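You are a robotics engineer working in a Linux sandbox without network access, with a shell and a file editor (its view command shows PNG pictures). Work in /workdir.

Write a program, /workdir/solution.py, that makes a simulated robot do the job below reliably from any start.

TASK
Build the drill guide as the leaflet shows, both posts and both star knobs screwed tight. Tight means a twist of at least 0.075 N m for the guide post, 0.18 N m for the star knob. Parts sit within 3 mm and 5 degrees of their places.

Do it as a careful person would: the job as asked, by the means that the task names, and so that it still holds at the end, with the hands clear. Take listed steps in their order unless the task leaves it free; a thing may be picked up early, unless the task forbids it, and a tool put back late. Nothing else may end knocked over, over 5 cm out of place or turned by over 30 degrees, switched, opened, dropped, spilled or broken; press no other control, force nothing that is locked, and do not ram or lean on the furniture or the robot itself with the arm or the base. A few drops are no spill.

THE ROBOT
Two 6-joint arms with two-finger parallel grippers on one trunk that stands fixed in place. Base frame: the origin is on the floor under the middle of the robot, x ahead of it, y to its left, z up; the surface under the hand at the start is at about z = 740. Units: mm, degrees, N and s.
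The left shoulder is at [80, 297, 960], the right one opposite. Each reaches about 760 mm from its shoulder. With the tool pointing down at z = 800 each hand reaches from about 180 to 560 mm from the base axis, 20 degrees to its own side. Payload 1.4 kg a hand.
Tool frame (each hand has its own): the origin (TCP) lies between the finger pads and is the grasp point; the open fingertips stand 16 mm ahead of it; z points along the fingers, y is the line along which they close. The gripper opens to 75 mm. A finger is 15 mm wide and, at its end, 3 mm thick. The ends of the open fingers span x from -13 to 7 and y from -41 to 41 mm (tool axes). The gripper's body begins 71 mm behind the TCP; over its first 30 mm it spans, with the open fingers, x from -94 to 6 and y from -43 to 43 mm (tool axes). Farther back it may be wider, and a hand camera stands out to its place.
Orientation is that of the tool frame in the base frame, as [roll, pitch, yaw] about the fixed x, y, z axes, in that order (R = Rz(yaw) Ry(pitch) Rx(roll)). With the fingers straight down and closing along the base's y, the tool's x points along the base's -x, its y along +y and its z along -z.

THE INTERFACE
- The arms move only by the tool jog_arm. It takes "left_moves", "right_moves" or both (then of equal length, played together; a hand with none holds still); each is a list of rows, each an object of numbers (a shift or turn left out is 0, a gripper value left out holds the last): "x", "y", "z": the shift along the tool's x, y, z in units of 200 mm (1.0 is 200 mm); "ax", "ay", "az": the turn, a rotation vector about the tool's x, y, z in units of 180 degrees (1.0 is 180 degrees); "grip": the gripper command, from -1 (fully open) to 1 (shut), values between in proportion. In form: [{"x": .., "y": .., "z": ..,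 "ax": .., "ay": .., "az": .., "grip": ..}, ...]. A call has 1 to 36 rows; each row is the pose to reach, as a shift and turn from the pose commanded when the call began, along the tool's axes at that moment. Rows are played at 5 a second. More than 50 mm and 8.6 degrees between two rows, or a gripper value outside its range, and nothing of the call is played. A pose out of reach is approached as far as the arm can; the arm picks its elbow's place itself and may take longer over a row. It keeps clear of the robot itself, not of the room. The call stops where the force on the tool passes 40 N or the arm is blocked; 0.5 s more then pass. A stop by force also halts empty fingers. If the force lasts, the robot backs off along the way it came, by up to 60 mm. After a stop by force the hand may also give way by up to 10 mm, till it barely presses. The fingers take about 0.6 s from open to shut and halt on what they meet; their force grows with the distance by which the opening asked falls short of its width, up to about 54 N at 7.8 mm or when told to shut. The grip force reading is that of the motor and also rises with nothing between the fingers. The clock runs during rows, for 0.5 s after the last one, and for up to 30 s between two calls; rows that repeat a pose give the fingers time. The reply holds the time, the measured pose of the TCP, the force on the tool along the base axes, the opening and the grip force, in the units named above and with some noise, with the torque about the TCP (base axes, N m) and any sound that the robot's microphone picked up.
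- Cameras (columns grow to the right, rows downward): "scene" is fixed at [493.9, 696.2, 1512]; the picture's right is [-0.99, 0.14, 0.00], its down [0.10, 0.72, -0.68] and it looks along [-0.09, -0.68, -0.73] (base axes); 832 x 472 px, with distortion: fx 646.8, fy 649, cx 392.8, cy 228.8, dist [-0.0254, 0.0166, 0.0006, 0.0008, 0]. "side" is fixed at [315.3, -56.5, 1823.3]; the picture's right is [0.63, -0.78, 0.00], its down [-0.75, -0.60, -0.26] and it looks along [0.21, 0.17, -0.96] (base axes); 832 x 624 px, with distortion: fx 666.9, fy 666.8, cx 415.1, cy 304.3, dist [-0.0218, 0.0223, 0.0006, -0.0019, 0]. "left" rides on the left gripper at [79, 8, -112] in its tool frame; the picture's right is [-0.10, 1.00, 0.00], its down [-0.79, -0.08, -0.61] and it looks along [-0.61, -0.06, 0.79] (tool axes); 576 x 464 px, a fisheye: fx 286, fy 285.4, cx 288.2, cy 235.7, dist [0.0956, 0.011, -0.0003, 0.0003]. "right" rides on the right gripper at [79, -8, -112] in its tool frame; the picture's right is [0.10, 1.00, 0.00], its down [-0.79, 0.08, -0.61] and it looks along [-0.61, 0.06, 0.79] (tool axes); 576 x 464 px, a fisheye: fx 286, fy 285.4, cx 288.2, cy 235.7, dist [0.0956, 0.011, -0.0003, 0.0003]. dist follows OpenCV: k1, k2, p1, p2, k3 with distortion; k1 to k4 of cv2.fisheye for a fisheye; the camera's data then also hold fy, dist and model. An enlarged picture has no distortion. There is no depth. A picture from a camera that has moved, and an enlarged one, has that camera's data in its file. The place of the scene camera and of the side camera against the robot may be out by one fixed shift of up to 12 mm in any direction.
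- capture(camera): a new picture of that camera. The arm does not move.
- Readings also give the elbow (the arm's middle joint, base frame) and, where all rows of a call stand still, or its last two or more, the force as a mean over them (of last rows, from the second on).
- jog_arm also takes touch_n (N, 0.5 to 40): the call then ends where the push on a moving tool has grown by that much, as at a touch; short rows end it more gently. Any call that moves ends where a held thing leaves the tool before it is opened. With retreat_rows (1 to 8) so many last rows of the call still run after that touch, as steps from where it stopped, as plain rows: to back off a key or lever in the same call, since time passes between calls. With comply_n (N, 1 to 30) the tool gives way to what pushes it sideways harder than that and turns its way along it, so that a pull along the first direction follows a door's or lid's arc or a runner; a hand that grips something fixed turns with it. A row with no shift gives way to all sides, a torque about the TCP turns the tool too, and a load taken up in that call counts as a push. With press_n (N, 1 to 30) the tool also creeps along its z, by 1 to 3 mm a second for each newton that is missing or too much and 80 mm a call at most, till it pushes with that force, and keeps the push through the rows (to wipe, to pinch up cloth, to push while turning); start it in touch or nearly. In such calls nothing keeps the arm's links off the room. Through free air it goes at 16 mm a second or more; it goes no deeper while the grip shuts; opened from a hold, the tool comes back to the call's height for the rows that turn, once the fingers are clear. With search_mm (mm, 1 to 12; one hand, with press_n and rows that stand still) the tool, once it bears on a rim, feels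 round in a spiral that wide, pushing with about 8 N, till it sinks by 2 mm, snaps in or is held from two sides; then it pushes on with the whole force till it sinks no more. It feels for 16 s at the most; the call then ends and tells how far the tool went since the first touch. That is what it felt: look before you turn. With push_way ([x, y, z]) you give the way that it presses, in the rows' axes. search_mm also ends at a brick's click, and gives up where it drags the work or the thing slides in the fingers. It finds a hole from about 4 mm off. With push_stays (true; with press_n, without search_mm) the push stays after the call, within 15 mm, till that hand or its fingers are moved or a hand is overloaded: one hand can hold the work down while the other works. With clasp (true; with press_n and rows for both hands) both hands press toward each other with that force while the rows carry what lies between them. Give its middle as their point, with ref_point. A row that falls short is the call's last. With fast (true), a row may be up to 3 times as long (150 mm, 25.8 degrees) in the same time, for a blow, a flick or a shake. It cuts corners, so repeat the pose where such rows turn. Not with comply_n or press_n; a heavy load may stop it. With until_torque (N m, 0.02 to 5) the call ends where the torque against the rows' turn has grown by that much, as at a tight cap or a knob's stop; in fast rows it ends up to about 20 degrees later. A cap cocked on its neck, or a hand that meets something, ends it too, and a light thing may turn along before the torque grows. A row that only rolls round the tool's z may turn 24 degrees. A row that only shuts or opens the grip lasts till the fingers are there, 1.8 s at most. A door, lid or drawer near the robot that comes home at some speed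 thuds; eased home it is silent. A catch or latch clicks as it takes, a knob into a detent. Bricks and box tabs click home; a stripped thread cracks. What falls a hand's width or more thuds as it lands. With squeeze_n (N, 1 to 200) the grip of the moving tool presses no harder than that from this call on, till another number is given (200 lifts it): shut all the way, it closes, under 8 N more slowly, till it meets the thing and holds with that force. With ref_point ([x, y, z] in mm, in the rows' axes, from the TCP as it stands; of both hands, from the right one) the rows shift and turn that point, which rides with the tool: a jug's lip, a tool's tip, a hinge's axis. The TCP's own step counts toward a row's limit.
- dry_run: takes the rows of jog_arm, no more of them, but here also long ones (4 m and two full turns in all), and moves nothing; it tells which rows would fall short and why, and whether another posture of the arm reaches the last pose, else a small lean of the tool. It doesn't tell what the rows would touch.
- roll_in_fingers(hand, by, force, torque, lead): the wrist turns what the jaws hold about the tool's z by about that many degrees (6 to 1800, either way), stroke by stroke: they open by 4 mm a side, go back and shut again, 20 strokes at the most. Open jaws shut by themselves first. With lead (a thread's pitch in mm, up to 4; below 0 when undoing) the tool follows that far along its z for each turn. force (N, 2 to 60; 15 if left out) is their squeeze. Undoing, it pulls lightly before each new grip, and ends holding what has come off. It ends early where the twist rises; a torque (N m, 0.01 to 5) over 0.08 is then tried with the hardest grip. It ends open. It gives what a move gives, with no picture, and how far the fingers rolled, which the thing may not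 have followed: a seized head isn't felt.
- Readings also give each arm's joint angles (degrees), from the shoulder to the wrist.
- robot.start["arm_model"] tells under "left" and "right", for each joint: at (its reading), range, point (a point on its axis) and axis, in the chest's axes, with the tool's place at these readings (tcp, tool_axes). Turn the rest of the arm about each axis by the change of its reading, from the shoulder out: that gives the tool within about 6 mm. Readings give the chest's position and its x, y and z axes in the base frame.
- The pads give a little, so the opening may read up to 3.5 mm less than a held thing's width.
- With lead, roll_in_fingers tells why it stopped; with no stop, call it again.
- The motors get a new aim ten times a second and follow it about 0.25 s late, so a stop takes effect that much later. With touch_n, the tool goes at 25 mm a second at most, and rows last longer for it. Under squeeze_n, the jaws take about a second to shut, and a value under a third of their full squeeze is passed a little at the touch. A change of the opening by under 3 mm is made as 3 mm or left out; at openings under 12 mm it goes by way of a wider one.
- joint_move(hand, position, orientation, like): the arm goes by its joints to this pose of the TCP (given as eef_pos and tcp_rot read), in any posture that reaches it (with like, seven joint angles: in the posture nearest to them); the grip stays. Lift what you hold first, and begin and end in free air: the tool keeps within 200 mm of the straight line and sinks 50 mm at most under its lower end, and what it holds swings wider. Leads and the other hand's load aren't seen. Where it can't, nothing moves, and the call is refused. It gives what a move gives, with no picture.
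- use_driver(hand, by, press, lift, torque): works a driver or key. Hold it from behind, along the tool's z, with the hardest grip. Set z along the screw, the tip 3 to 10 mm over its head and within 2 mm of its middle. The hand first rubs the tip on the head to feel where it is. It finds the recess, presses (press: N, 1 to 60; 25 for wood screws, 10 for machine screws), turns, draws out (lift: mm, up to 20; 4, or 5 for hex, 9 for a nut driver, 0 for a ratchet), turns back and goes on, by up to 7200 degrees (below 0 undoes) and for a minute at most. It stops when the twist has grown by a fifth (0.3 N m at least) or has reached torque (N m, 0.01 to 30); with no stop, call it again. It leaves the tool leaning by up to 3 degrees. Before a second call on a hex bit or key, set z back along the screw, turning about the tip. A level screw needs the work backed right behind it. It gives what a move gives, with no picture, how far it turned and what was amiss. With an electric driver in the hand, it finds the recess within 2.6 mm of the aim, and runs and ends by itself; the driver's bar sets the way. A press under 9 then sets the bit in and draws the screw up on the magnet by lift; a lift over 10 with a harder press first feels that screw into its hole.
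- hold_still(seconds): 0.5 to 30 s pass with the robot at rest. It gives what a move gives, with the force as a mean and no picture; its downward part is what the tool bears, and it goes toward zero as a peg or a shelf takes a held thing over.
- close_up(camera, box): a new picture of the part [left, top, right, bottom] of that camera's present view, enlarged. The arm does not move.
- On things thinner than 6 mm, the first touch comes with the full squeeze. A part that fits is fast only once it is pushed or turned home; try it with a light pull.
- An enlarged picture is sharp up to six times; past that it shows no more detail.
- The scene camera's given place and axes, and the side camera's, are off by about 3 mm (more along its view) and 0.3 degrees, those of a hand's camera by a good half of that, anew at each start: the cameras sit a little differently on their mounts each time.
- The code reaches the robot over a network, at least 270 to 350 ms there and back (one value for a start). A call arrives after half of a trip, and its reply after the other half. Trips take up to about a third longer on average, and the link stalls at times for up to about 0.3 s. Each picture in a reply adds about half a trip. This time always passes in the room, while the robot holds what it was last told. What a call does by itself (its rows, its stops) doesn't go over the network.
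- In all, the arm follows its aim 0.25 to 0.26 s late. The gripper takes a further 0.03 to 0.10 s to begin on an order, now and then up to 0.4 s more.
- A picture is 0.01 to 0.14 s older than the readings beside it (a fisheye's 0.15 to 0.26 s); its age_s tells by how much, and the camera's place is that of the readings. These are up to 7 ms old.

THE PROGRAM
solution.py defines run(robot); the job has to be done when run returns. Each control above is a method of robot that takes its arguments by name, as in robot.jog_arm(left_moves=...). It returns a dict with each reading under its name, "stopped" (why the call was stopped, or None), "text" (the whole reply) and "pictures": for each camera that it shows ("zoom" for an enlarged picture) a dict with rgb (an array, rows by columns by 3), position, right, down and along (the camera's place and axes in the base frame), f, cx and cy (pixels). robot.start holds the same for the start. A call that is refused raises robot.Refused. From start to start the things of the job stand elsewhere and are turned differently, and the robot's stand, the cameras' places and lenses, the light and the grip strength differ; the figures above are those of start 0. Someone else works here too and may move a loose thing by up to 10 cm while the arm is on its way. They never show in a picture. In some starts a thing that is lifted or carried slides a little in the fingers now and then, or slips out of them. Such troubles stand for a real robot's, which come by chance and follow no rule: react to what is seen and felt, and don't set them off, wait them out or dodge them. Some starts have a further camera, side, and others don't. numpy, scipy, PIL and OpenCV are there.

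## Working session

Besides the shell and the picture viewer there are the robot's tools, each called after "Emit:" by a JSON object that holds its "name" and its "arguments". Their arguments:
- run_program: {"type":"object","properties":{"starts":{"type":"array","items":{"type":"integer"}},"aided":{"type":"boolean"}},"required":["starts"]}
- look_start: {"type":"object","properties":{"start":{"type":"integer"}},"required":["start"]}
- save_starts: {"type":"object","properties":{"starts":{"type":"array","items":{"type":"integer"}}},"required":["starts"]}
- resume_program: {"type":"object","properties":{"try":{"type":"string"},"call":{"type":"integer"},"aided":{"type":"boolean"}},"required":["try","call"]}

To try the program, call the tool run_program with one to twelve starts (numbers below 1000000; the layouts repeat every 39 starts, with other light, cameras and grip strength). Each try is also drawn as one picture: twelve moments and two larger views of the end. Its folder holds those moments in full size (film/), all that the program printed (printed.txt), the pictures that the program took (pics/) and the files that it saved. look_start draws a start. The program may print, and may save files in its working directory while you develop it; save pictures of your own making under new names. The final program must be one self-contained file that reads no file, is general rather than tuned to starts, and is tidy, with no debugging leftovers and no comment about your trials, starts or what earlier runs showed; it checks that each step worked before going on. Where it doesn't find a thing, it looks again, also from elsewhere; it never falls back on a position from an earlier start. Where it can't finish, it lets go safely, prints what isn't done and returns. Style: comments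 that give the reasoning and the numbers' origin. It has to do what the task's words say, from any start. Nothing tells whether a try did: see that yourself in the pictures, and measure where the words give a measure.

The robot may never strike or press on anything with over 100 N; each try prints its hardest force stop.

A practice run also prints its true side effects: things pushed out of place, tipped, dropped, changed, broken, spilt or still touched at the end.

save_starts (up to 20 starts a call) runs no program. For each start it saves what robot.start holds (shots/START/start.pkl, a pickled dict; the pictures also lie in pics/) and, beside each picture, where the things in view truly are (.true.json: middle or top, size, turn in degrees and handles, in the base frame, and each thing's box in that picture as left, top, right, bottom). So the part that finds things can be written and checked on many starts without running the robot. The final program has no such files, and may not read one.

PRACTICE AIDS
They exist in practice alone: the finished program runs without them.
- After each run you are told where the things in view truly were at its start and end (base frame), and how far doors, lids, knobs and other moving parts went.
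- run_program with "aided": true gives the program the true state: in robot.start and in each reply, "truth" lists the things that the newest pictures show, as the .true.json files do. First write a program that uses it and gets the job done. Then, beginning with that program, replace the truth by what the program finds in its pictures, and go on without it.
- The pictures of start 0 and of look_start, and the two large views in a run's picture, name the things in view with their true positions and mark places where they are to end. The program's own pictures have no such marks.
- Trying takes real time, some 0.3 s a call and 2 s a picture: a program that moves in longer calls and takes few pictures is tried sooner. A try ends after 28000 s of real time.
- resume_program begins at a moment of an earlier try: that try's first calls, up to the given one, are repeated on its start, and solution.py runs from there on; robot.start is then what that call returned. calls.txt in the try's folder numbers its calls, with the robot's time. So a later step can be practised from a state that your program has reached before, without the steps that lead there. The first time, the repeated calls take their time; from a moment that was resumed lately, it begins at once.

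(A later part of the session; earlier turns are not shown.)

```bash
cd /workdir && cat src/b_vision.py
```

```text
# ---------------------------------------------------------------------------------------------
# Pictures
# ---------------------------------------------------------------------------------------------

class Lens:
    """Turns points in a camera's frame into pixels and back."""

    def __init__(self, picture):
        self.height, self.width = picture["rgb"].shape[:2]
        self.f = np.array([picture["f"], picture.get("fy", picture["f"])])
        self.centre = np.array([picture["cx"], picture["cy"]])
        self.fisheye = picture.get("model") == "fisheye"
        self.k = picture.get("dist")

    def stretch(self, angle):
        return np.polyval(np.r_[self.k[::-1], 1], angle * angle)

    def project(self, points):
        if self.fisheye:
            out = np.hypot(points[:, 0], points[:, 1]) + 1e-9
            angle = np.arctan2(out, points[:, 2])
            flat = points[:, :2] * (angle * self.stretch(angle) / out)[:, None]
        else:
            flat = points[:, :2] / np.maximum(points[:, 2:], 1e-3)
        return flat * self.f + self.centre

    def rays(self, pixels):
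        flat = (np.array(pixels, float) - self.centre) / self.f
        if not self.fisheye:
            return unit(np.c_[flat, np.ones(len(flat))])
        angle = out = norm(flat) + 1e-9
        for _ in range(12):
            angle = out / self.stretch(angle)
        return np.c_[flat * (np.sin(angle) / out)[:, None], np.cos(angle)]

    def within(self, pixels, border=4):
        return ((pixels > border) & (pixels < [self.width - border, self.height - border])).all(1)


def camera_pose(picture):
    u, _, v = np.linalg.svd(np.array([picture["right"], picture["down"], picture["along"]]).T)
    return pose(u @ v, picture["position"])


class View(Lens):
    """A picture from a hand's camera, prepared for finding edges and colours in it."""

    WAYS = 12   # edge directions told apart
    # The parts' tints, as log(red / green) and log(blue / green) less those of the table. Taken
    # against the table, they depend little on the light and the camera's colour cast.
    TINTS = {"teal": (-0.64, 0.29), "red": (0.69, 0.14), "orange": (0.36, -0.35), "yellow": (0.0, -0.58)}

    def __init__(self, picture, arm):
        super().__init__(picture)
        self.arm = arm
        self.rgb = picture["rgb"]
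        self.image = cv2.GaussianBlur(self.rgb.astype(np.float32), (0, 0), 0.7)
        # The logarithm gives an edge in the gripper's shadow the same strength as one in light.
        self.log = np.log(cv2.GaussianBlur(self.image, (0, 0), 1.0) + 12)
        self.slopes = [cv2.Sobel(self.log, -1, *order) / 8 for order in ((1, 0), (0, 1))]
        self.maps = {}
        self.tint = self.log[..., [0, 2]] - self.log[..., [1]]

    def reduced(self, factor):
        """The same view with fewer pixels."""
        rgb = cv2.resize(self.rgb, None, fx=factor, fy=factor, interpolation=cv2.INTER_AREA)
        (f, fy), (cx, cy) = self.f * factor, (self.centre + 0.5) * factor - 0.5
        model = "fisheye" if self.fisheye else None
        return View({"rgb": rgb, "f": f, "fy": fy, "cx": cx, "cy": cy, "dist": self.k, "model": model}, self.arm)

    def on_level(self, pixels, z):
        """Where the rays of these pixels reach that height; far away if they never do."""
        camera = self.arm.camera.pose
        rays = self.rays(pixels) @ camera[:3, :3].T
        return camera[:3, 3] + rays * ((z - camera[2, 3]) / np.minimum(rays[:, 2], -0.01))[:, None]

    def pixels_of(self, points):
        return self.project(apply(inv(self.arm.camera.pose), points))

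    def painted(self, colour):
        """Which pixels have that colour. Black plastic and steel both show as small dark grey spots."""
        tint = self.tint - self.arm.table_tint
        if colour not in self.TINTS:
            size = int(55 * self.f[0] / (self.arm.camera.pose[2, 3] - TABLE))     # 55 mm on the table
            darker = cv2.morphologyEx(self.log.mean(2), cv2.MORPH_BLACKHAT, np.ones((size, size), np.uint8))
            return (darker > 0.35) & (tint[..., 1] > 0) & (np.abs(tint[..., 0]) < 0.25)
        tints = np.array(list(self.TINTS.values()))
        along = tint @ unit(tints).T
        i = list(self.TINTS).index(colour)
        return (along.argmax(2) == i) & (along[..., i] > 0.5 * norm(tints[i]))

    def edge_map(self, way):
        """From 0 to 1: how clearly an edge with this normal passes each pixel."""
        if way not in self.maps:
            c, s = np.cos(way * np.pi / self.WAYS), np.sin(way * np.pi / self.WAYS)
            gx, gy = self.slopes
            across, along = gx * c + gy * s, gy * c - gx * s
            clear = (np.sqrt(np.einsum("ijk,ijk->ij", across, across))
                     - np.sqrt(np.einsum("ijk,ijk->ij", along, along))).clip(0).astype(np.float32)
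            self.maps[way] = cv2.GaussianBlur(clear / (clear + 0.04), (0, 0), 1.5)
        return self.maps[way]

    def match(self, pixels, normals, reach):
        """The mean edge strength under an outline, for every shift of it up to reach pixels."""
        total = np.zeros((2 * reach + 1, 2 * reach + 1), np.float32)
        ways = np.round(np.arctan2(normals[:, 1], normals[:, 0]) / np.pi * self.WAYS).astype(int)
        for (x, y), way in zip(np.round(pixels).astype(int) - reach, ways % self.WAYS):
            patch = self.edge_map(way)[max(y, 0):max(y + 2 * reach + 1, 0),
                                       max(x, 0):max(x + 2 * reach + 1, 0)]
            top, left = max(-y, 0), max(-x, 0)
            total[top:top + patch.shape[0], left:left + patch.shape[1]] += patch
        return total / len(pixels)

    def nearest_edges(self, pixels, normals, reach):
        """For each point, the offset along its normal to the likeliest edge, and its clarity."""
        steps = np.arange(-reach - 2, reach + 3)
        sideways = normals[:, ::-1] * [-1, 1]
        profiles = []
        for aside in (-1.5, 0, 1.5):
            grid = (pixels + aside * sideways)[:, None] + steps[:, None] * normals[:, None]
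            profiles.append(cv2.remap(self.image, grid.astype(np.float32), None, cv2.INTER_LINEAR,
                                      borderMode=cv2.BORDER_REPLICATE))
        mean = sum(profiles) / 3
        slope = norm(mean[:, 2:] - mean[:, :-2]) / 2
        before, here, after = slope[:, :-2], slope[:, 1:-1], slope[:, 2:]
        curve = np.minimum(before - 2 * here + after, -1e-6)
        offset = steps[2:-2] + np.clip(0.5 * (before - after) / curve, -0.5, 0.5)
        # An edge that crosses the profile at a slant belongs to something else.
        slant = norm(profiles[2] - profiles[0])[:, 2:-2] / 3
        strength = (here - slant).clip(0) * (here >= before) * (here > after)
        strength /= strength + 1.0 + 0.01 * norm(mean[:, 2:-2])
        best = (np.sqrt(here) * strength * np.exp(-0.5 * (offset / (0.6 * reach)) ** 2)).argmax(1)
        rows = np.arange(len(pixels))
        return offset[rows, best], strength[rows, best]


# ---------------------------------------------------------------------------------------------
# What the robot believes: one Kalman filter over the arms' errors and the places of all things
# ---------------------------------------------------------------------------------------------

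class Belief:
    """The covariance of all estimates. Each owner keeps its own mean and takes corrections."""

    def __init__(self):
        self.cov = np.zeros((0, 0))
        self.rows = {}

    def reset(self, owner, sigma):
        """Gives the owner's estimate these errors, unrelated to any other. Sigma is a vector, or
        a matrix with one independent error in each column."""
        if owner not in self.rows:
            self.rows[owner] = slice(len(self.cov), len(self.cov) + len(sigma))
            self.cov = np.pad(self.cov, (0, len(sigma)))
        rows = self.rows[owner]
        self.cov[rows] = self.cov[:, rows] = 0
        self.loosen(owner, sigma)

    @contextlib.contextmanager
    def trial(self):
        """Whatever is learnt or added within this is forgotten again."""
        saved = self.cov.copy(), dict(self.rows), [dict(vars(owner)) for owner in self.rows]
        yield
        self.cov, self.rows, states = saved
        for owner, state in zip(self.rows, states):
            vars(owner).update(state)

    def forget(self, owner):
        gone = self.rows.pop(owner)
        self.cov = np.delete(np.delete(self.cov, gone, 0), gone, 1)
        size = gone.stop - gone.start
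        for other, rows in self.rows.items():
            if rows.start > gone.start:
                self.rows[other] = slice(rows.start - size, rows.stop - size)

    def loosen(self, owner, sigma):
        rows = self.rows[owner]
        sigma = np.diag(sigma) if np.ndim(sigma) == 1 else sigma
        self.cov[rows, rows] += sigma @ sigma.T

    def correct(self, change):
        for owner, rows in self.rows.items():
            if change[rows].any():
                owner.correct(change[rows])


class Frame:
    """An uncertain pose that rides on a parent: an arm, another frame, or the room (None)."""

    def __init__(self, belief, parent, local, sigma):
        self.belief = belief
        self.put(parent, local, sigma)

    def put(self, parent, local, sigma):
        self.parent, self.local = parent, local
        self.belief.reset(self, sigma)

    def correct(self, change):
        self.local = self.local @ step(change)

    @property
    def pose(self):
        return self.local if self.parent is None else self.parent.pose @ self.local

    def hand_over(self, parent):
        """From now on it rides on this parent; what is known of its place stays the same."""
        local = self.pose if parent is None else inv(parent.pose) @ self.pose
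        change = np.eye(len(self.belief.cov))
        change[self.belief.rows[self]] = self.sway()
        if parent is not None:
            change[self.belief.rows[self]] -= adjoint(inv(local)) @ parent.sway()
        self.belief.cov = change @ self.belief.cov @ change.T
        self.parent, self.local = parent, local

    def sway(self):
        """How the frame moves, in its own axes, with each of the filter's unknowns."""
        if self.parent is None:
            J = np.zeros((6, len(self.belief.cov)))
        else:
            J = adjoint(inv(self.local)) @ self.parent.sway()
        J[:, self.belief.rows[self]] += np.eye(6)
        return J


def spread(across, up, tilt, yaw):
    """The six errors of a frame, from mm and degrees."""
    return np.array([across, across, up, tilt * DEG, tilt * DEG, yaw * DEG])


class Thing(Frame):
    def __init__(self, belief, kind, parent, local, sigma):
        super().__init__(belief, parent, local, sigma)
        self.kind = kind
        self.support = 0.0      # the share of its edges that the last look found
        self.missed = False     # it should have shown well in the last look, and did not

    @property
    def shape(self):
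        return SHAPES[self.kind]


class Kinematics:
    """The arm's six joints, from the model that the robot gives."""

    JOINTS = [0, 1, 3, 4, 5, 6]     # the third of the seven readings belongs to no joint
    LEAST_BEND = 15 * DEG           # with a straighter elbow the arm can't be steered

    def __init__(self, model, chest):
        def column(name):
            return np.array(model[name], float)[self.JOINTS]

        self.axes = unit(column("axis")) @ chest[:3, :3].T
        self.points = apply(chest, column("point"))
        self.rest, self.limits = column("at") * DEG, column("range") * DEG
        u, _, v = np.linalg.svd(np.array(model["tool_axes"]).T)
        self.tool = chest @ pose(u @ v, model["tcp"])
        self.shoulder = self.points[0]

    def forward(self, q):
        """The tool's pose, and each joint's axis and a point on it."""
        R, p = np.eye(3), np.zeros(3)
        axes, points = np.empty((6, 3)), np.empty((6, 3))
        for i in range(6):
            axes[i], points[i] = R @ self.axes[i], R @ self.points[i] + p
            R = R @ rot(self.axes[i] * (q[i] - self.rest[i]))
            p = points[i] - R @ self.points[i]
        return pose(R, p) @ self.tool, axes, points

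    @staticmethod
    def jacobian(T, axes, points):
        return np.r_[np.cross(axes, T[:3, 3] - points).T, axes.T]

    def solve(self, goal):
        """The joint angles for a pose of the tool, elbow up; None if it is too far. The limits are
        not looked at. The last two axes meet in a point that lies in the plane of the arm."""
        def turned(axis, angle, point):
            return shift(*point) @ pose(rot(axis * angle)) @ shift(*-point)

        axes, points = self.axes, self.points
        wrist = points[5] + axes[5] * ((points[4] - points[5]) @ axes[5])
        motion = goal @ inv(self.tool)
        swing = angle_about(axes[0], wrist - points[0], apply(motion, wrist) - points[0])
        motion = turned(axes[0], -swing, points[0]) @ motion
        last = motion[:3, :3] @ axes[5]
        pitch = angle_about(axes[1], axes[5], last)
        hand = rot(axes[1] * pitch)
        yaw = angle_about(hand @ axes[4], hand @ axes[5], last)
        roll = angle_about(last, rot(hand @ axes[4] * yaw) @ hand @ axes[1], motion[:3, :3] @ axes[1])
        upper, fore = points[2] - points[1], points[3] - points[2]
        span = apply(motion, wrist) + hand @ (points[3] - wrist) - points[1]
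        bend = (span @ span - upper @ upper - fore @ fore) / (2 * norm(upper) * norm(fore))
        if abs(bend) > np.cos(self.LEAST_BEND):
            return None
        elbow = np.arccos(bend) - angle_about(axes[1], upper, fore)
        lift = angle_about(axes[1], upper + rot(axes[1] * elbow) @ fore, span)
        q = self.rest + [swing, lift, elbow, pitch - lift - elbow, yaw, roll]
        middle = self.limits.mean(1)
        return middle + (q - middle + np.pi) % (2 * np.pi) - np.pi


class Limb(Kinematics):
    """Where an arm's tool truly is. The readings come from the motors, and the tool lies some
    degrees from them. The difference is made up of these errors, which the filter learns."""

    ERRORS = np.r_[
        np.array([1.0, 1.5, 1.5, 2.5, 2.5, 2.5]) * DEG,     # the joints' zeros
        np.full(6, 0.25) * DEG,                             # what changes from posture to posture
        np.full(6, 0.6) * DEG,                              # per radian of each joint
        np.full(4, 0.3) * DEG,                              # sag per 100 mm of the load's lever
        5, 5, 5, 0.3 * DEG, 0.3 * DEG, 0.3 * DEG,           # the arm's foot
        2, 2, 4, 0.3 * DEG, 0.3 * DEG, 0.3 * DEG]           # the tool on its flange
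    LOCAL = slice(6, 12)
    kind = "arm"

    def __init__(self, belief, side, start):
        chest = pose(np.array(start["chest axes"]).T, start["chest position"])
        super().__init__(start["arm_model"][side], chest)
        self.belief, self.side = belief, side
        self.errors = np.zeros(len(self.ERRORS))
        belief.reset(self, self.ERRORS)
        self.q = None
        self.take(start)
        self.lens = Lens(start["pictures"][side])
        self.mount = inv(self.read) @ camera_pose(start["pictures"][side])
        # The given place of the camera is off by about 1.5 mm, more along its view, and 0.2 degrees.
        self.camera = Frame(belief, self, self.mount, spread(1.2, 2.8, 0.2, 0.2))
        self.table_tint = None

    def take(self, reply):
        """Takes in the readings of a reply."""
        turn = Rotation.from_euler("xyz", reply[self.side + "_tcp_rot"], degrees=True)
        self.read = pose(turn.as_matrix(), reply[self.side + "_eef_pos"])
        self.gap = reply[self.side + "_finger_gap"]
        self.force = np.array(reply.get(self.side + "_mean force", reply[self.side + "_wrist_force"]))
        q = np.array(reply[self.side + "_joint angles"])[self.JOINTS] * DEG
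        if self.q is not None:
            # What was learnt about this posture alone fades over some 60 degrees of a joint.
            keep = np.ones(len(self.errors))
            keep[self.LOCAL] = np.exp(-np.abs(q - self.q) / (60 * DEG))
            rows = self.belief.rows[self]
            self.errors *= keep
            self.belief.cov[rows] *= keep[:, None]
            self.belief.cov[:, rows] *= keep
            self.belief.loosen(self, self.ERRORS * np.sqrt(1 - keep ** 2))
        self.q = q
        self.effect = self.effects(q)

    def effects(self, q):
        """How each error moves the tool in this posture, in the tool's axes."""
        T, axes, points = self.forward(q)
        back = np.kron(np.eye(2), T[:3, :3].T)
        joints = back @ self.jacobian(T, axes, points)
        masses = np.array([points[2], points[3], (points[3] + T[:3, 3]) / 2])
        beyond = np.array([masses.mean(0), masses[1:].mean(0), masses[2], masses[2]])
        levers = -np.cross(axes[1:5], UP) * (beyond - points[1:5]) / 100
        usual = np.array([30, 30, 85, 50, 90, 0]) * DEG
        return np.c_[joints, joints, joints * (q - usual), joints[:, 1:5] * levers.sum(1),
                     adjoint(inv(T) @ shift(*self.shoulder)), np.eye(6)]

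    def correct(self, change):
        self.errors = self.errors + change

    @property
    def pose(self):
        return self.read @ step(self.effect @ self.errors)

    def sway(self):
        J = np.zeros((6, len(self.belief.cov)))
        J[:, self.belief.rows[self]] = self.effect
        return J


def hidden(points, eye, solids, grow=0.6):
    """Which of the points the solids, a list of (shape, pose), hide from the eye."""
    result = np.zeros(len(points), bool)
    if len(points):
        middle = points.mean(0)
        size, way = norm(points - middle).max(), unit(eye - middle)
        for shape, where in solids:
            off = apply(where, shape.bounds[0]) - middle
            if norm(off - way * np.clip(off @ way, 0, norm(eye - middle))) < size + shape.bounds[2]:
                back = inv(where)
                result |= shape.hides(apply(back, points), apply(back, eye), grow)
    return result


class Fit:
    """Matches one thing's edges in one view, and corrects the filter by what it finds."""

    def __init__(self, view, thing, blockers):
        self.view, self.thing = view, thing
        self.belief, self.camera = thing.belief, view.arm.camera
        self.blockers = blockers    # gives the shapes, with their poses, that may hide the thing
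        self.limit = 110            # pixels; it is sought no farther than this from its believed place
        scale = view.f[0] / norm(apply(thing.pose, thing.shape.bounds[0]) - self.camera.pose[:3, 3])
        if scale > 1.2 * thing.shape.finest:
            self.view = view.reduced(thing.shape.finest / scale)
            self.limit *= thing.shape.finest / scale

    def outline(self, shape=None, offset=np.eye(4), spacing=3.0):
        """The pixels, normals and trust of the visible edges, and how each pixel moves with the thing."""
        world = self.thing.pose
        T = inv(self.camera.pose) @ world
        self.scale = self.view.f[0] / norm(apply(T, self.thing.shape.bounds[0]))
        eye = self.camera.pose[:3, 3]
        points, ways, trust = (shape or self.thing.shape).edges(
            apply(inv(world @ offset), eye), max(spacing / self.scale, 0.7))
        points, ways = apply(offset, points), ways @ offset[:3, :3].T
        seen = apply(T, points)[:, 2] > 20
        seen &= ~hidden(apply(world, points), eye, self.blockers())
        points, ways, trust = points[seen], ways[seen], trust[seen]
        pixels = self.view.project(apply(T, points))
        slopes = np.stack([(self.view.project(apply(T, points + 0.01 * axis)) - pixels) / 0.01
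                           for axis in np.eye(3)], 2)
        along = unit(np.einsum("nij,nj->ni", slopes, ways))
        motion = np.concatenate([slopes, np.cross(points[:, None], slopes)], 2)
        if isinstance(self.thing.parent, Limb):
            trust = np.maximum(trust, (trust < 0.1) * 0.7)      # in the air it has no shadow
        return pixels, along[:, ::-1] * [1, -1], trust, motion

    def sway(self):
        """How the thing moves against the camera with each of the filter's unknowns."""
        return self.thing.sway() - adjoint(inv(self.thing.pose) @ self.camera.pose) @ self.camera.sway()

    def solve(self, J, offsets, weights, robust):
        """One step of the iterated filter, from offsets that the pixels show along the rows of J."""
        H = self.sway()
        cross = self.belief.cov @ H.T
        prior = H @ cross
        offsets = offsets + J @ H @ self.change
        fitted = H @ self.change
        for _ in range(4):
            misses = offsets - J @ fitted
            w = weights / (1 + (misses / robust) ** 2) ** 2
            A = J.T @ (J * w[:, None])
            gain = np.linalg.inv(np.eye(6) + A @ prior)
            pull = gain @ J.T @ (w * offsets)
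            fitted = prior @ pull
        self.belief.correct(cross @ pull - self.change)
        self.change, self.surprise = cross @ pull, np.sqrt(max(pull @ prior @ pull, 0))
        self.gained = cross @ gain @ A @ cross.T
        return offsets - J @ fitted

    def place(self, limit):
        """Slides the outline over the picture as far as the filter is unsure; False if out of sight."""
        pixels, normals, trust, motion = self.outline(spacing=5)
        if self.view.within(pixels).sum() < 10:
            return False
        H = self.sway()
        G = motion.mean(0) @ H
        unsure = G @ self.belief.cov @ G.T + 4 * np.eye(2)
        reach = int(min(3.5 * np.sqrt(np.linalg.eigvalsh(unsure)[1]), limit))
        grid = np.stack(np.meshgrid(*[np.arange(-reach, reach + 1)] * 2), 2) + G @ self.change
        likely = np.exp(-0.012 * np.einsum("ijk,kl,ijl->ij", grid, np.linalg.inv(unsure), grid))
        best = None
        yaw_error = np.sqrt(H[5] @ self.belief.cov @ H[5]) / DEG
        period = self.thing.shape.period
        turns = [0]
        if period and yaw_error > 4 and not self.change.any():
            most = min(2 * yaw_error, period / 2)
            turns = np.arange(-most, most, 10 if period == 60 else 5)
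        for turn in turns:
            if turn:
                pixels, normals, _, _ = self.outline(offset=spun(turn), spacing=5)
            elif len(turns) > 1:
                pixels, normals, _, _ = self.outline(spacing=5)
            if len(pixels):
                score = self.view.match(pixels, normals, reach) * likely
                if best is None or score.max() > best[0]:
                    row, column = np.unravel_index(score.argmax(), score.shape)
                    best = score.max(), turn, np.array([column, row]) - reach
        _, turn, slide = best
        if turn:
            self.thing.local = self.thing.local @ spun(turn)
            self.turned += turn
        motion = self.outline(spacing=5)[3]
        self.solve(motion.mean(0), slide, np.full(2, 1.0), np.inf)
        return True

    def run(self):
        """Finds the thing near its believed pose and sets support: the share of its edges seen."""
        self.change = np.zeros(len(self.belief.cov))
        self.turned, self.support, self.count, self.surprise = 0, 0.0, 0, 0.0
        if not self.place(self.limit) or not self.place(12):
            return self
        for reach in (7, 5, 4, 3, 3, 2, 2):
            pixels, normals, trust, motion = self.outline()
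            inside = self.view.within(pixels)
            if inside.sum() < 12:
                self.support = 0.0
                return self
            normals, trust = normals[inside], trust[inside]
            offsets, clarity = self.view.nearest_edges(pixels[inside], normals, reach)
            # Neighbouring points err alike, so all of them count as 30 at the most.
            error = np.hypot(0.3, 0.12 * self.scale) * max(1, reach / 4)
            weights = trust * clarity * min(0.4, 30 / trust.sum()) / error ** 2
            near = max(0.35 * reach, 0.3 * self.scale)
            misses = self.solve(np.einsum("ni,nij->nj", normals, motion[inside]), offsets, weights, near)
            self.support = (trust * clarity / (1 + (misses / (1.5 * near)) ** 4)).sum() / trust.sum()
            self.count = trust.sum()
        return self

    def colour_share(self):
        """The share of the pixels inside the thing's outline that have its colour."""
        shape, world, camera = self.thing.shape, self.thing.pose, self.camera.pose
        if shape.colour not in View.TINTS:
            return 1.0
        outline = self.view.pixels_of(apply(world, shape.skin))
        low, high = outline.min(0).clip(1), outline.max(0).clip(1, [self.view.width - 2, self.view.height - 2])
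        pixels = np.stack(np.meshgrid(*np.linspace(low, high, 25).T), 2).reshape(-1, 2).round()
        pixels = pixels[self.view.within(pixels, 0)]
        eye, rays = camera[:3, 3], self.view.rays(pixels) @ camera[:3, :3].T
        far = norm(apply(world, shape.bounds[0]) - eye)
        inside = hidden(eye + rays * (far + shape.bounds[2]), eye, [(shape, world)], -0.5)
        inside &= ~hidden(eye + rays * far, eye, self.blockers())
        columns, rows = pixels[inside].astype(int).T
        return self.view.painted(shape.colour)[rows, columns].mean() if len(rows) > 10 else 1.0

    def keep(self):
        cov = self.belief.cov - self.gained
        self.belief.cov = (cov + cov.T) / 2

    def undo(self):
        self.belief.correct(-self.change)
        self.thing.local = self.thing.local @ spun(-self.turned)
```

```bash
cd /workdir && cat src/c_motion.py src/d_finding.py
```

```text
# ---------------------------------------------------------------------------------------------
# Moving and looking
# ---------------------------------------------------------------------------------------------

class Failed(Exception):
    """A step that could not be done, or did not work."""


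class Lost(Failed):
    """A thing is not where it was."""

    def __init__(self, thing):
        super().__init__("the %s is no longer where it was" % thing.kind)
        self.thing = thing


class Arm(Limb):
    """An arm with its hand: what it can reach, the room it takes up, and what it holds."""

    def __init__(self, belief, side, start):
        super().__init__(belief, side, start)
        self.aim = self.read        # the reading that the present command is expected to give
        self.held = None
        self.source = None          # the pose that the held part was taken from

    def as_read(self, T):
        """What the readings show when the tool is truly at T."""
        q = self.solve(T)
        return T @ inv(step((self.effect if q is None else self.effects(q)) @ self.errors))

    def posture(self, T, spare=4):
        """Joint angles for the true pose T with that many degrees to spare at each limit, or None."""
        q = self.solve(self.as_read(T))
        if q is None or (np.abs(q - self.limits.mean(1)) > np.ptp(self.limits, axis=1) / 2 - spare * DEG).any():
            return None
        points = self.forward(q)[2]
        bend = np.arccos(unit(points[2] - points[1]) @ unit(points[3] - points[2]))
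        return q if bend > self.LEAST_BEND + 2 * spare * DEG else None

    def pose_at(self, q):
        return self.forward(q)[0] @ step(self.effects(q) @ self.errors)

    def solids(self, q=None, gap=None):
        """The shapes of fingers, gripper, camera, wrist and forearm, each with its pose."""
        T, q = (self.pose, self.q) if q is None else (self.pose_at(q), q)
        gap = self.gap if gap is None else gap
        _, axes, points = self.forward(q)
        roll = q[5] * (self.axes[5] @ self.tool[:3, 2]) / DEG
        along = unit(points[3] - points[2])
        return [(SHAPES["finger+"], T @ shift(y=gap / 2)), (SHAPES["finger-"], T @ shift(y=-gap / 2)),
                (SHAPES["gripper"], T), (SHAPES["camera"], T),
                (SHAPES["wrist"], T @ shift(x=-44) @ spun(-roll) @ shift(x=44)),
                (SHAPES["forearm"], pose(np.c_[axes[2], cross(along, axes[2]), along], points[2]))]


class Cell:
    """The robot, and the things that it knows of."""

    def __init__(self, robot):
        self.robot = robot
        self.belief = Belief()
        self.arms = [Arm(self.belief, side, robot.start) for side in ("left", "right")]
        self.things = []

    def other(self, arm):
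        return self.arms[arm is self.arms[0]]

    def call(self, name, **arguments):
        reply = getattr(self.robot, name)(**arguments)
        if "left_eef_pos" in reply:
            for arm in self.arms:
                arm.take(reply)
        return reply

    def of_kind(self, kind):
        return [thing for thing in self.things if thing.kind == kind]

    def family(self, thing):
        """The thing, what it stands in, and all else that stands in that."""
        def root(t):
            return root(t.parent) if isinstance(t.parent, Thing) else t

        return [t for t in self.things if root(t) is root(thing)]

    def forget(self, thing):
        self.things = [t for t in self.things if t is not thing]
        self.belief.forget(thing)

    # Moving ----------------------------------------------------------------------------------

    def jog(self, arm, aims, gap=None, pace=1.0, rest=1, free=True, **options):
        """Plays a path of poses, as they are read. Returns why it was stopped, or None."""
        path = [arm.aim]
        for aim in aims:
            start, change = path[-1], difference(path[-1], aim)
            n = int(max(norm(change[:3]) / 44, norm(change[3:]) / (8 * DEG)) / pace) + 1
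            path += [moved(start, change * (i + 1) / n) for i in range(n)]
        path = path[1:] + path[-1:] * rest
        grip = {} if gap is None else {"grip": float(np.clip(1 - gap / 37.5, -1, 1))}
        while path:
            # 22 rows of 8 degrees keep a call's turn under half a turn.
            part, path = path[:22], path[22:]
            rows = []
            for aim in part:
                change = inv(arm.aim) @ aim
                numbers = np.r_[change[:3, 3] / 200, rotvec(change) / np.pi].tolist()
                rows.append(dict(zip(("x", "y", "z", "ax", "ay", "az"), numbers), **grip))
            reply = self.call("jog_arm", **{arm.side + "_moves": rows}, **options)
            arm.aim = part[-1]
            if reply["stopped"] or "press_n" in options:
                arm.aim = arm.read
            if arm.held and arm.gap < 3:
                part, arm.held = arm.held, None
                self.forget(part)
                raise Failed("the %s slipped out of the fingers" % part.kind)
            if reply["stopped"]:
                return reply["stopped"]
        if free:
            # Part of a miss is the joints' friction, which stays; part is chance, which doesn't.
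            miss = difference(arm.aim, arm.read)
            arm.aim = moved(arm.aim, miss * (0.6 if norm(miss[:3]) < 2.5 else 1))
        return None

    def move(self, arm, T, **options):
        """A straight move to the true pose T."""
        if self.jog(arm, [arm.as_read(T)], **options):
            raise Failed("the %s hand met something" % arm.side)

    def settle(self, arm, T, within=0.7, point=(0, 0, 0), tries=6, **options):
        """Goes to T and corrects until that point of the tool is so near its place sideways, and
        twice that in height: each move ends about 0.7 mm off, by chance."""
        for _ in range(tries):
            miss = apply(arm.pose, point) - apply(T, point)
            if norm(miss[:2]) < within and abs(miss[2]) < 2 * within and norm(difference(T, arm.pose)[3:]) < within * DEG:
                break
            self.move(arm, T, **options)

    def set_gap(self, arm, gap, **options):
        self.jog(arm, [arm.aim], gap, free=False, **options)

    def room(self, arm, q, gap=None, enough=40.0, close=(), alone=False):
        """How far the arm, in posture q, and what it holds keep from the things, the table and,
        unless alone, the other arm. If things are named as close, the fingers and what they hold
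        may touch these and the table."""
        solids = arm.solids(q, gap)
        front, body = solids[:2], solids[2:]
        if arm.held:
            front.append((arm.held.shape, body[0][1] @ arm.held.local))
        # The other arm is given 20 mm more, since the robot's own guard stops short of it.
        least = clearance(front + body, [] if alone else self.other(arm).solids(), enough + 20) - 20
        for shape, T in body if close else front + body:
            least = min(least, (shape.skin @ T[2, :3]).min() + T[2, 3] - TABLE)
        things = [thing for thing in self.things if thing is not arm.held]
        least = clearance(body, [(thing.shape, thing.pose) for thing in things], least)
        return clearance(front, [(thing.shape, thing.pose) for thing in things if thing not in close], least)

    def travel(self, arm, goal, gap=None, margin=18.0):
        """Goes to the true pose goal by the shortest way that keeps the margin from everything."""
        end = arm.posture(goal, 2)
        if end is None:
            raise Failed("out of the %s hand's reach" % arm.side)
        width = arm.gap if gap is None else max(gap, arm.gap)
        nodes = [arm.q, end]
        for T, rise, back in itertools.product((arm.pose, goal), (0, 40, 90, 150, 220), (0, 60, 150)):
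            home = unit((arm.shoulder - T[:3, 3]) * [1, 1, 0])
            nodes.append(arm.posture(shift(*(rise * UP + back * home)) @ T) if rise or back else None)
        for azimuth, far, tilt in itertools.product((-50, -20, 10, 40), (300, 450), (25,)):
            azimuth *= np.sign(arm.shoulder[1])
            point = apply(spun(azimuth), [far, 0, 0]) + [*arm.shoulder[:2], 1060]
            nodes.append(arm.posture(tool_pose(point, azimuth, tilt)))
        nodes = np.array([q for q in nodes if q is not None])
        places = np.array([arm.forward(q)[0][:3, 3] for q in nodes])
        # A turn of the wrist sweeps the camera, some 150 mm from the fingers.
        lengths = norm(places[:, None] - places) + 150 * norm(nodes[:, None, 3:] - nodes[:, 3:]) + 1
        slack = [self.room(arm, q, width) - 2 for q in nodes[:2]]

        def leg_is_free(i, j):
            done = 0.0
            while done < lengths[i, j]:
                q = nodes[i] + (nodes[j] - nodes[i]) * done / lengths[i, j]
                place = arm.forward(q)[0][:3, 3]
                # Near both ends there may be no more room than the ends themselves have.
                need = min(margin, *(slack + 0.1 * norm(places[:2] - place)))
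                spare = self.room(arm, q, width, margin + 35) - need
                if spare < 0:
                    return False
                done += spare + 6
            return True

        costs, free = lengths + 40, set()
        while True:
            before = dijkstra(costs, indices=0, return_predecessors=True)[1]
            if before[1] < 0:
                raise Failed("no free way for the %s hand" % arm.side)
            route = [1]
            while route[0]:
                route.insert(0, before[route[0]])
            legs = list(zip(route, route[1:]))
            blocked = next((leg for leg in legs if leg not in free
                            and not (leg_is_free(*leg) and not free.add(leg))), None)
            if blocked is None:
                break
            costs[blocked] = costs[blocked[::-1]] = 0
        aims = []
        for i, j in legs:
            n = int(lengths[i, j] / 45) + 1
            aims += [arm.forward(nodes[i] + (nodes[j] - nodes[i]) * (k + 1) / n)[0] for k in range(n)]
        self.note("travel", arm.side, len(legs), len(aims), goal[:3, 3], slack)  # DBG
        stopped = self.jog(arm, aims, gap)
        if stopped:
            raise Failed("the %s hand was stopped on its way: %s" % (arm.side, stopped))

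    # Looking ---------------------------------------------------------------------------------

    def blockers(self, arm, thing):
        """What may hide the thing from this arm's camera."""
        return (arm.solids()[:3] + self.other(arm).solids()
                + [(other.shape, other.pose) for other in self.things if other is not thing])

    def picture(self, arm, points=None, border=12.0):
        """A view from the hand's camera; enlarged round the points, if they fill only a part of it."""
        # A picture is a little older than the readings, and the arm may still be settling.
        self.belief.loosen(arm, np.r_[np.zeros(len(arm.ERRORS) - 6), spread(0.15, 0.15, 0.03, 0.03)])
        box = None
        if points is not None:
            points = apply(inv(arm.camera.pose), points)
            pixels = arm.lens.project(points)
            size = np.array([arm.lens.width, arm.lens.height])
            low, high = pixels.min(0).clip(0, size), pixels.max(0).clip(0, size)
            # Enlargements are sharp up to six times, which is a box of 96 pixels.
            side = int(max(96, (high - low).max() + 2 * border * arm.lens.f[0] / norm(points).min()))
            if side < 380:
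                corner = np.clip((low + high - side) / 2, 0, size - side).astype(int)
                box = np.r_[corner, corner + side].tolist()
        if box:
            picture = self.call("close_up", camera=arm.side, box=box)["pictures"]["zoom"]
        else:
            picture = self.call("capture", camera=arm.side)["pictures"][arm.side]
        return View(picture, arm)

    def fit(self, view, things, least=0.4):
        """Corrects the places of the things by a view; returns those that were found in it."""
        found = []
        for thing in things:
            fit = Fit(view, thing, functools.partial(self.blockers, view.arm, thing)).run()
            share = fit.count and fit.colour_share()  # DBG
            if fit.support > least and fit.surprise < 7 and fit.count > 14 and fit.colour_share() > 0.4:
                fit.keep()
                found.append(thing)
            else:
                fit.undo()
            thing.support, thing.missed = fit.support, thing not in found and fit.count > 100
            fit.count and self.note("  fit", view.arm.side, thing.kind, "sup %.2f n %d sur %.1f col %.2f" % (fit.support, fit.count, fit.surprise, share), thing in found)  # DBG
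        self.draw(view, things, found)  # DBG
        return found

    def look(self, arm, things, around=None, border=12.0):
        """Looks at the things, or at these points of them, and returns those that were found."""
        if around is None:
            around = np.vstack([apply(thing.pose, thing.shape.skin) for thing in things])
        return self.fit(self.picture(arm, around, border), things)

    def calibrate(self, arm):
        """Finds the camera's true place on the hand from the outline of the open fingers."""
        fingers = [Thing(self.belief, kind, arm, shift(y=side * arm.gap / 2), spread(0.25, 0.25, 0.2, 0.2))
                   for kind, side in (("finger+", 1), ("finger-", -1))]
        view = self.picture(arm, np.vstack([apply(f.pose, [(0, 0, 16), (0, 10, -15), (0, -10, -15)])
                                            for f in fingers]), 5)
        for finger in fingers:
            fit = Fit(view, finger, list).run()
            if fit.support > 0.4:
                fit.keep()
            else:
                fit.undo()
            self.note("  finger", fit.support, fit.surprise, difference(arm.mount, arm.camera.local) * [1, 1, 1, 57, 57, 57])  # DBG


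# ---------------------------------------------------------------------------------------------
# Finding the things on the table
# ---------------------------------------------------------------------------------------------

COUNTS = {"base": 1, "carriage": 1, "yoke": 1, "insert": 1, "seat": 2, "knob": 2, "spring": 2,
          "rack": 1, "bush": 1, "post": 2}
RACK_SLOTS = (("post", 0, 6), ("post", -65, 6), ("bush", 60, 14))   # x along the rack, and z
REST_HEIGHT = 14.0      # of the carriage's lowest point, as it lies on its rest
REACH = 750.0           # beyond this from both shoulders nothing can be picked up

# Poses to look from: x, y (to the hand's own side), azimuth and tilt. The camera sees from about
# the tilt to 40 degrees beyond it, so the first two cover the table's near and far half.
LOOKOUTS = ((360, 215, 0, 8), (450, 200, 0, 26), (400, 60, -20, 15), (400, 400, 0, 15),
            (290, 250, 0, 0), (480, 60, -25, 30), (480, 380, 20, 30))
LOOKOUT_HEIGHT = 1030.0     # 85 mm over the finished guide


class Finder(Cell):
    def in_reach(self, points):
        far = np.min([norm((points - arm.shoulder)[..., :2]) for arm in self.arms], 0)
        return (far < REACH) & (points[..., 0] > 120)

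    def loose(self, kind):
        """The things of that kind that are neither built in nor held."""
        return [t for t in self.of_kind(kind) if t.parent is None or t.parent.kind == "rack"]

    def unexplained(self, view, points, seen):
        """Which of the points show neither the robot nor a thing just seen, nor what stands in that."""
        arm, eye = view.arm, view.arm.camera.pose[:3, 3]
        known = [(t.shape, t.pose) for t in self.things if t in seen or t.parent in seen + self.arms]
        return ~(hidden(points, eye, arm.solids()[:3], 3) | hidden(points, eye, known, 4)
                 | hidden(points, eye, self.other(arm).solids(), 25))

    def blob_guesses(self, view, mask, kinds, seen):
        """Takes the largest unexplained patch that has the size of one of these kinds out of the
        mask, and returns each kind that it might be, with its pose."""
        mask[rows, columns] = self.unexplained(view, view.on_level(np.c_[columns, rows], TABLE), seen)
        count, labels = cv2.connectedComponents(cv2.morphologyEx(np.uint8(mask), cv2.MORPH_CLOSE, np.ones((3, 3))))
        sizes = np.bincount(labels.ravel())
        for label in sorted((i for i in range(1, count) if sizes[i] > 20), key=lambda i: -sizes[i]):
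            blob, guesses = np.argwhere(labels == label)[:, ::-1], []
            for kind in kinds:
                skin, foot = SHAPES[kind].coloured, TABLE + REST_HEIGHT * (kind == "carriage")
                spots = view.on_level(blob, foot + skin[:, 2].mean())[:, :2]
                longest = np.linalg.eigh(np.cov(spots.T))[1][:, 1]
                T = shift(*spots.mean(0), foot) @ spun(heading(longest))
                if self.in_reach(T[:3, 3]) and 0.2 < len(blob) / ConvexHull(view.pixels_of(apply(T, skin))).volume < 1.7:
                    guesses.append((kind, T))
            if guesses:
                mask[labels == label] = False
                return guesses
        return []

    def rack_guesses(self, view, seen):
        """The rack is of the table's own colour, so it is sought by its outline: the picture is laid
        flat at the heights of its top and its foot, and a rectangle is slid over both."""
        cell, half = 3.0, 36
        length, width, height = 2 * SHAPES["rack"].bounds[1]
        grid = np.stack(np.meshgrid(np.arange(200, 860, cell), np.arange(-600, 600, cell), TABLE), 3)[:, :, 0]
        slopes = []
        for z in (height, 0):
            points = grid.reshape(-1, 3) + z * UP
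            pixels = view.pixels_of(points)
            usable = view.within(pixels, 8)
            usable[usable] = self.unexplained(view, points[usable], seen)
            flat = cv2.remap(view.log.mean(2), np.float32(pixels).reshape(len(grid), -1, 2), None, cv2.INTER_LINEAR)
            slopes.append([cv2.Sobel(flat, -1, *order) / 8 * usable.reshape(flat.shape) for order in ((1, 0), (0, 1))])
        scores = np.zeros((45, *grid.shape[:2]))
        for i, (turn, sides) in itertools.product(range(45), ((0, (length, width)), (90, (width, length)))):
            T, lines = spun(4 * i + turn), np.zeros((2 * half + 1,) * 2, np.float32)
            for side in (-1, 1):
                ends = apply(T, np.c_[np.array([(-1, side), (1, side)]) * sides / 2, [0, 0]])
                cv2.line(lines, *np.round(ends[:, :2] / cell + half).astype(int).tolist(), 1.0)
            lines *= sides[0] / (length + width) / lines.sum()
            for weight, (gx, gy) in zip((1, 0.5), slopes):
                clear = (np.abs(gx * T[0, 1] + gy * T[1, 1]) - np.abs(gx * T[0, 0] + gy * T[1, 0])).clip(0)
                scores[i] += weight * cv2.filter2D(np.float32(clear / (clear + 0.03)), -1, lines)
        best = scores.max(0) * self.in_reach(grid)
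        for _ in range(3):
            at = np.unravel_index(best.argmax(), best.shape)
            self.note("  rack guess", grid[at], 4 * scores.argmax(0)[at], best[at])  # DBG
            if best[at] > 0.25:
                yield [("rack", shift(*grid[at]) @ spun(4 * scores.argmax(0)[at] + turn)) for turn in (0, 180)]
            best[norm(grid - grid[at]) < 15] = 0

    def enter(self, kind, T, seen):
        """Lists a thing at a rough pose: as a known one that has moved, if it is near that or if all
        of its kind are known already, and else as a new one. Returns it and what stands in it."""
        sigma = spread(100, 0.1, 0.05, {"rack": 3, "knob": 15}.get(kind, 8) * bool(SHAPES[kind].period))
        far, old = min(((norm(t.pose[:3, 3] - T[:3, 3]), t) for t in self.loose(kind) if t not in seen),
                       key=lambda pair: pair[0], default=(np.inf, None))
        if old and (far < 25 or len(self.of_kind(kind)) == COUNTS[kind]):
            flipped = kind == "base" and old.pose[:3, 0] @ T[:3, 0] < 0
            old.put(None, T @ spun(180 * flipped), sigma)
            return self.family(old)
        group = [Thing(self.belief, kind, None, T, sigma)]
        for part, x, z in RACK_SLOTS if kind == "rack" else ():
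            group.append(Thing(self.belief, part, group[0], shift(x, 0, z), spread(0.7, 0.3, 1.5 * (part == "post"), 0)))
        self.things = self.things + group
        return group

    def identify(self, arm, guesses, seen):
        """Tries the guesses in one enlarged picture. Enters the best and returns it, if it matches."""
        points = [apply(T, SHAPES[kind].skin) for kind, T in guesses]
        points += [apply(T, [(-65, 0, POST_LENGTH)]) for kind, T in guesses if kind == "rack"]
        view = self.picture(arm, np.vstack(points), 15)
        best, things = (0.42, None), self.things
        for kind, T in guesses:
            with self.belief.trial():
                group = self.enter(kind, T, seen)
                found = self.fit(view, group if kind == "rack" else group[:1], 0.3)
                support = sum(t.support for t in found) / (len(group) if kind == "rack" else 1)
                self.note("  try", kind, T[:2, 3], "%.2f" % support)  # DBG
                if group[0] in found and support > best[0]:
                    best = support, (kind, T)
            self.things = things
        if best[1] is None:
            return []
        group = self.enter(*best[1], seen)
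        self.fit(view, group, 0.3)
        [self.tell(t) for t in group]  # DBG
        if group[0].kind == "carriage":
            for rest in self.of_kind("rest"):
                self.forget(rest)
            self.things = self.things + [
                Thing(self.belief, "rest", None, shift(z=-REST_HEIGHT) @ group[0].pose, np.zeros(6))]
        return group

    def scan(self, arm):
        """Looks over the table: checks the known things, enters new and moved ones, returns all seen."""
        view = self.picture(arm)
        if arm.table_tint is None:
            # From a lookout, the middle of the picture's upper half is nearly all table.
            arm.table_tint = np.median(view.tint[60:200, 160:420], (0, 1))
        standing = [t for t in self.things if t.kind != "rest" and t.parent not in self.arms]
        seen = self.fit(view, sorted(standing, key=lambda t: (t.kind != "base", t.parent is not None)))

        def seek(*kinds):
            mask = view.painted(SHAPES[kinds[0]].colour)
            for _ in range(6):
                wanted = [kind for kind in kinds if len(self.of_kind(kind)) < COUNTS[kind]
                          or any(t not in seen for t in self.loose(kind))]
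                guesses = wanted and self.blob_guesses(view, mask, wanted, seen)
                if not guesses:
                    break
                seen.extend(self.identify(arm, guesses, seen))

        # The base comes first: its outline also tells how the camera truly stands to the table.
        seek("base", "carriage")
        for kind in ("yoke", "insert", "seat"):
            seek(kind)
        seen += self.of_kind("rest")
        if all(rack.missed and len(self.family(rack)) > 1 for rack in self.of_kind("rack")):
            for guesses in self.rack_guesses(view, seen):
                seen += self.identify(arm, guesses, seen)
                if any(t.kind == "rack" for t in seen):
                    break
        seek("knob", "spring")
        return seen

    def lookouts(self):
        """The arms and poses to look over the table from."""
        for x, y, azimuth, tilt in LOOKOUTS:
            for arm in self.arms[::-1]:
                side = np.sign(arm.shoulder[1])
                yield arm, tool_pose((x, y * side, LOOKOUT_HEIGHT), azimuth * side, tilt)

    def park(self, arm):
        """Takes the hand out of the other's way, high up at its own side."""
        side = np.sign(arm.shoulder[1])
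        T = tool_pose((330, 400 * side, LOOKOUT_HEIGHT), 20 * side, 10)
        if norm(arm.pose[:3, 3] - T[:3, 3]) > 30:
            self.travel(arm, T)

    def go_looking(self, arm, T):
        if self.room(arm, arm.posture(T, 0)) < 30:
            self.park(self.other(arm))
        self.travel(arm, T, None if arm.held else 75)

    def survey(self):
        """Finds all things, from as many lookouts as it takes."""
        for i, (arm, T) in enumerate(self.lookouts()):
            if i >= 4 and all(len(self.of_kind(kind)) == count for kind, count in COUNTS.items()):
                break
            self.go_looking(arm, T)
            if i < 2:
                self.calibrate(arm)
            self.scan(arm)

    def search(self, kind, near):
        """Looks for a loose thing of that kind from one lookout after another, the nearest first."""
        def distance(lookout):
            T = lookout[1]
            return norm(apply(T, (-100, 0, 260))[:2] - near[:2])

        for arm, T in sorted(self.lookouts(), key=distance):
            self.go_looking(arm, T)
            seen = self.scan(arm)
            found = [t for t in self.loose(kind) if t in seen]
            if found:
                return found[0]
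        raise Failed("the %s is nowhere to be seen" % kind)
```

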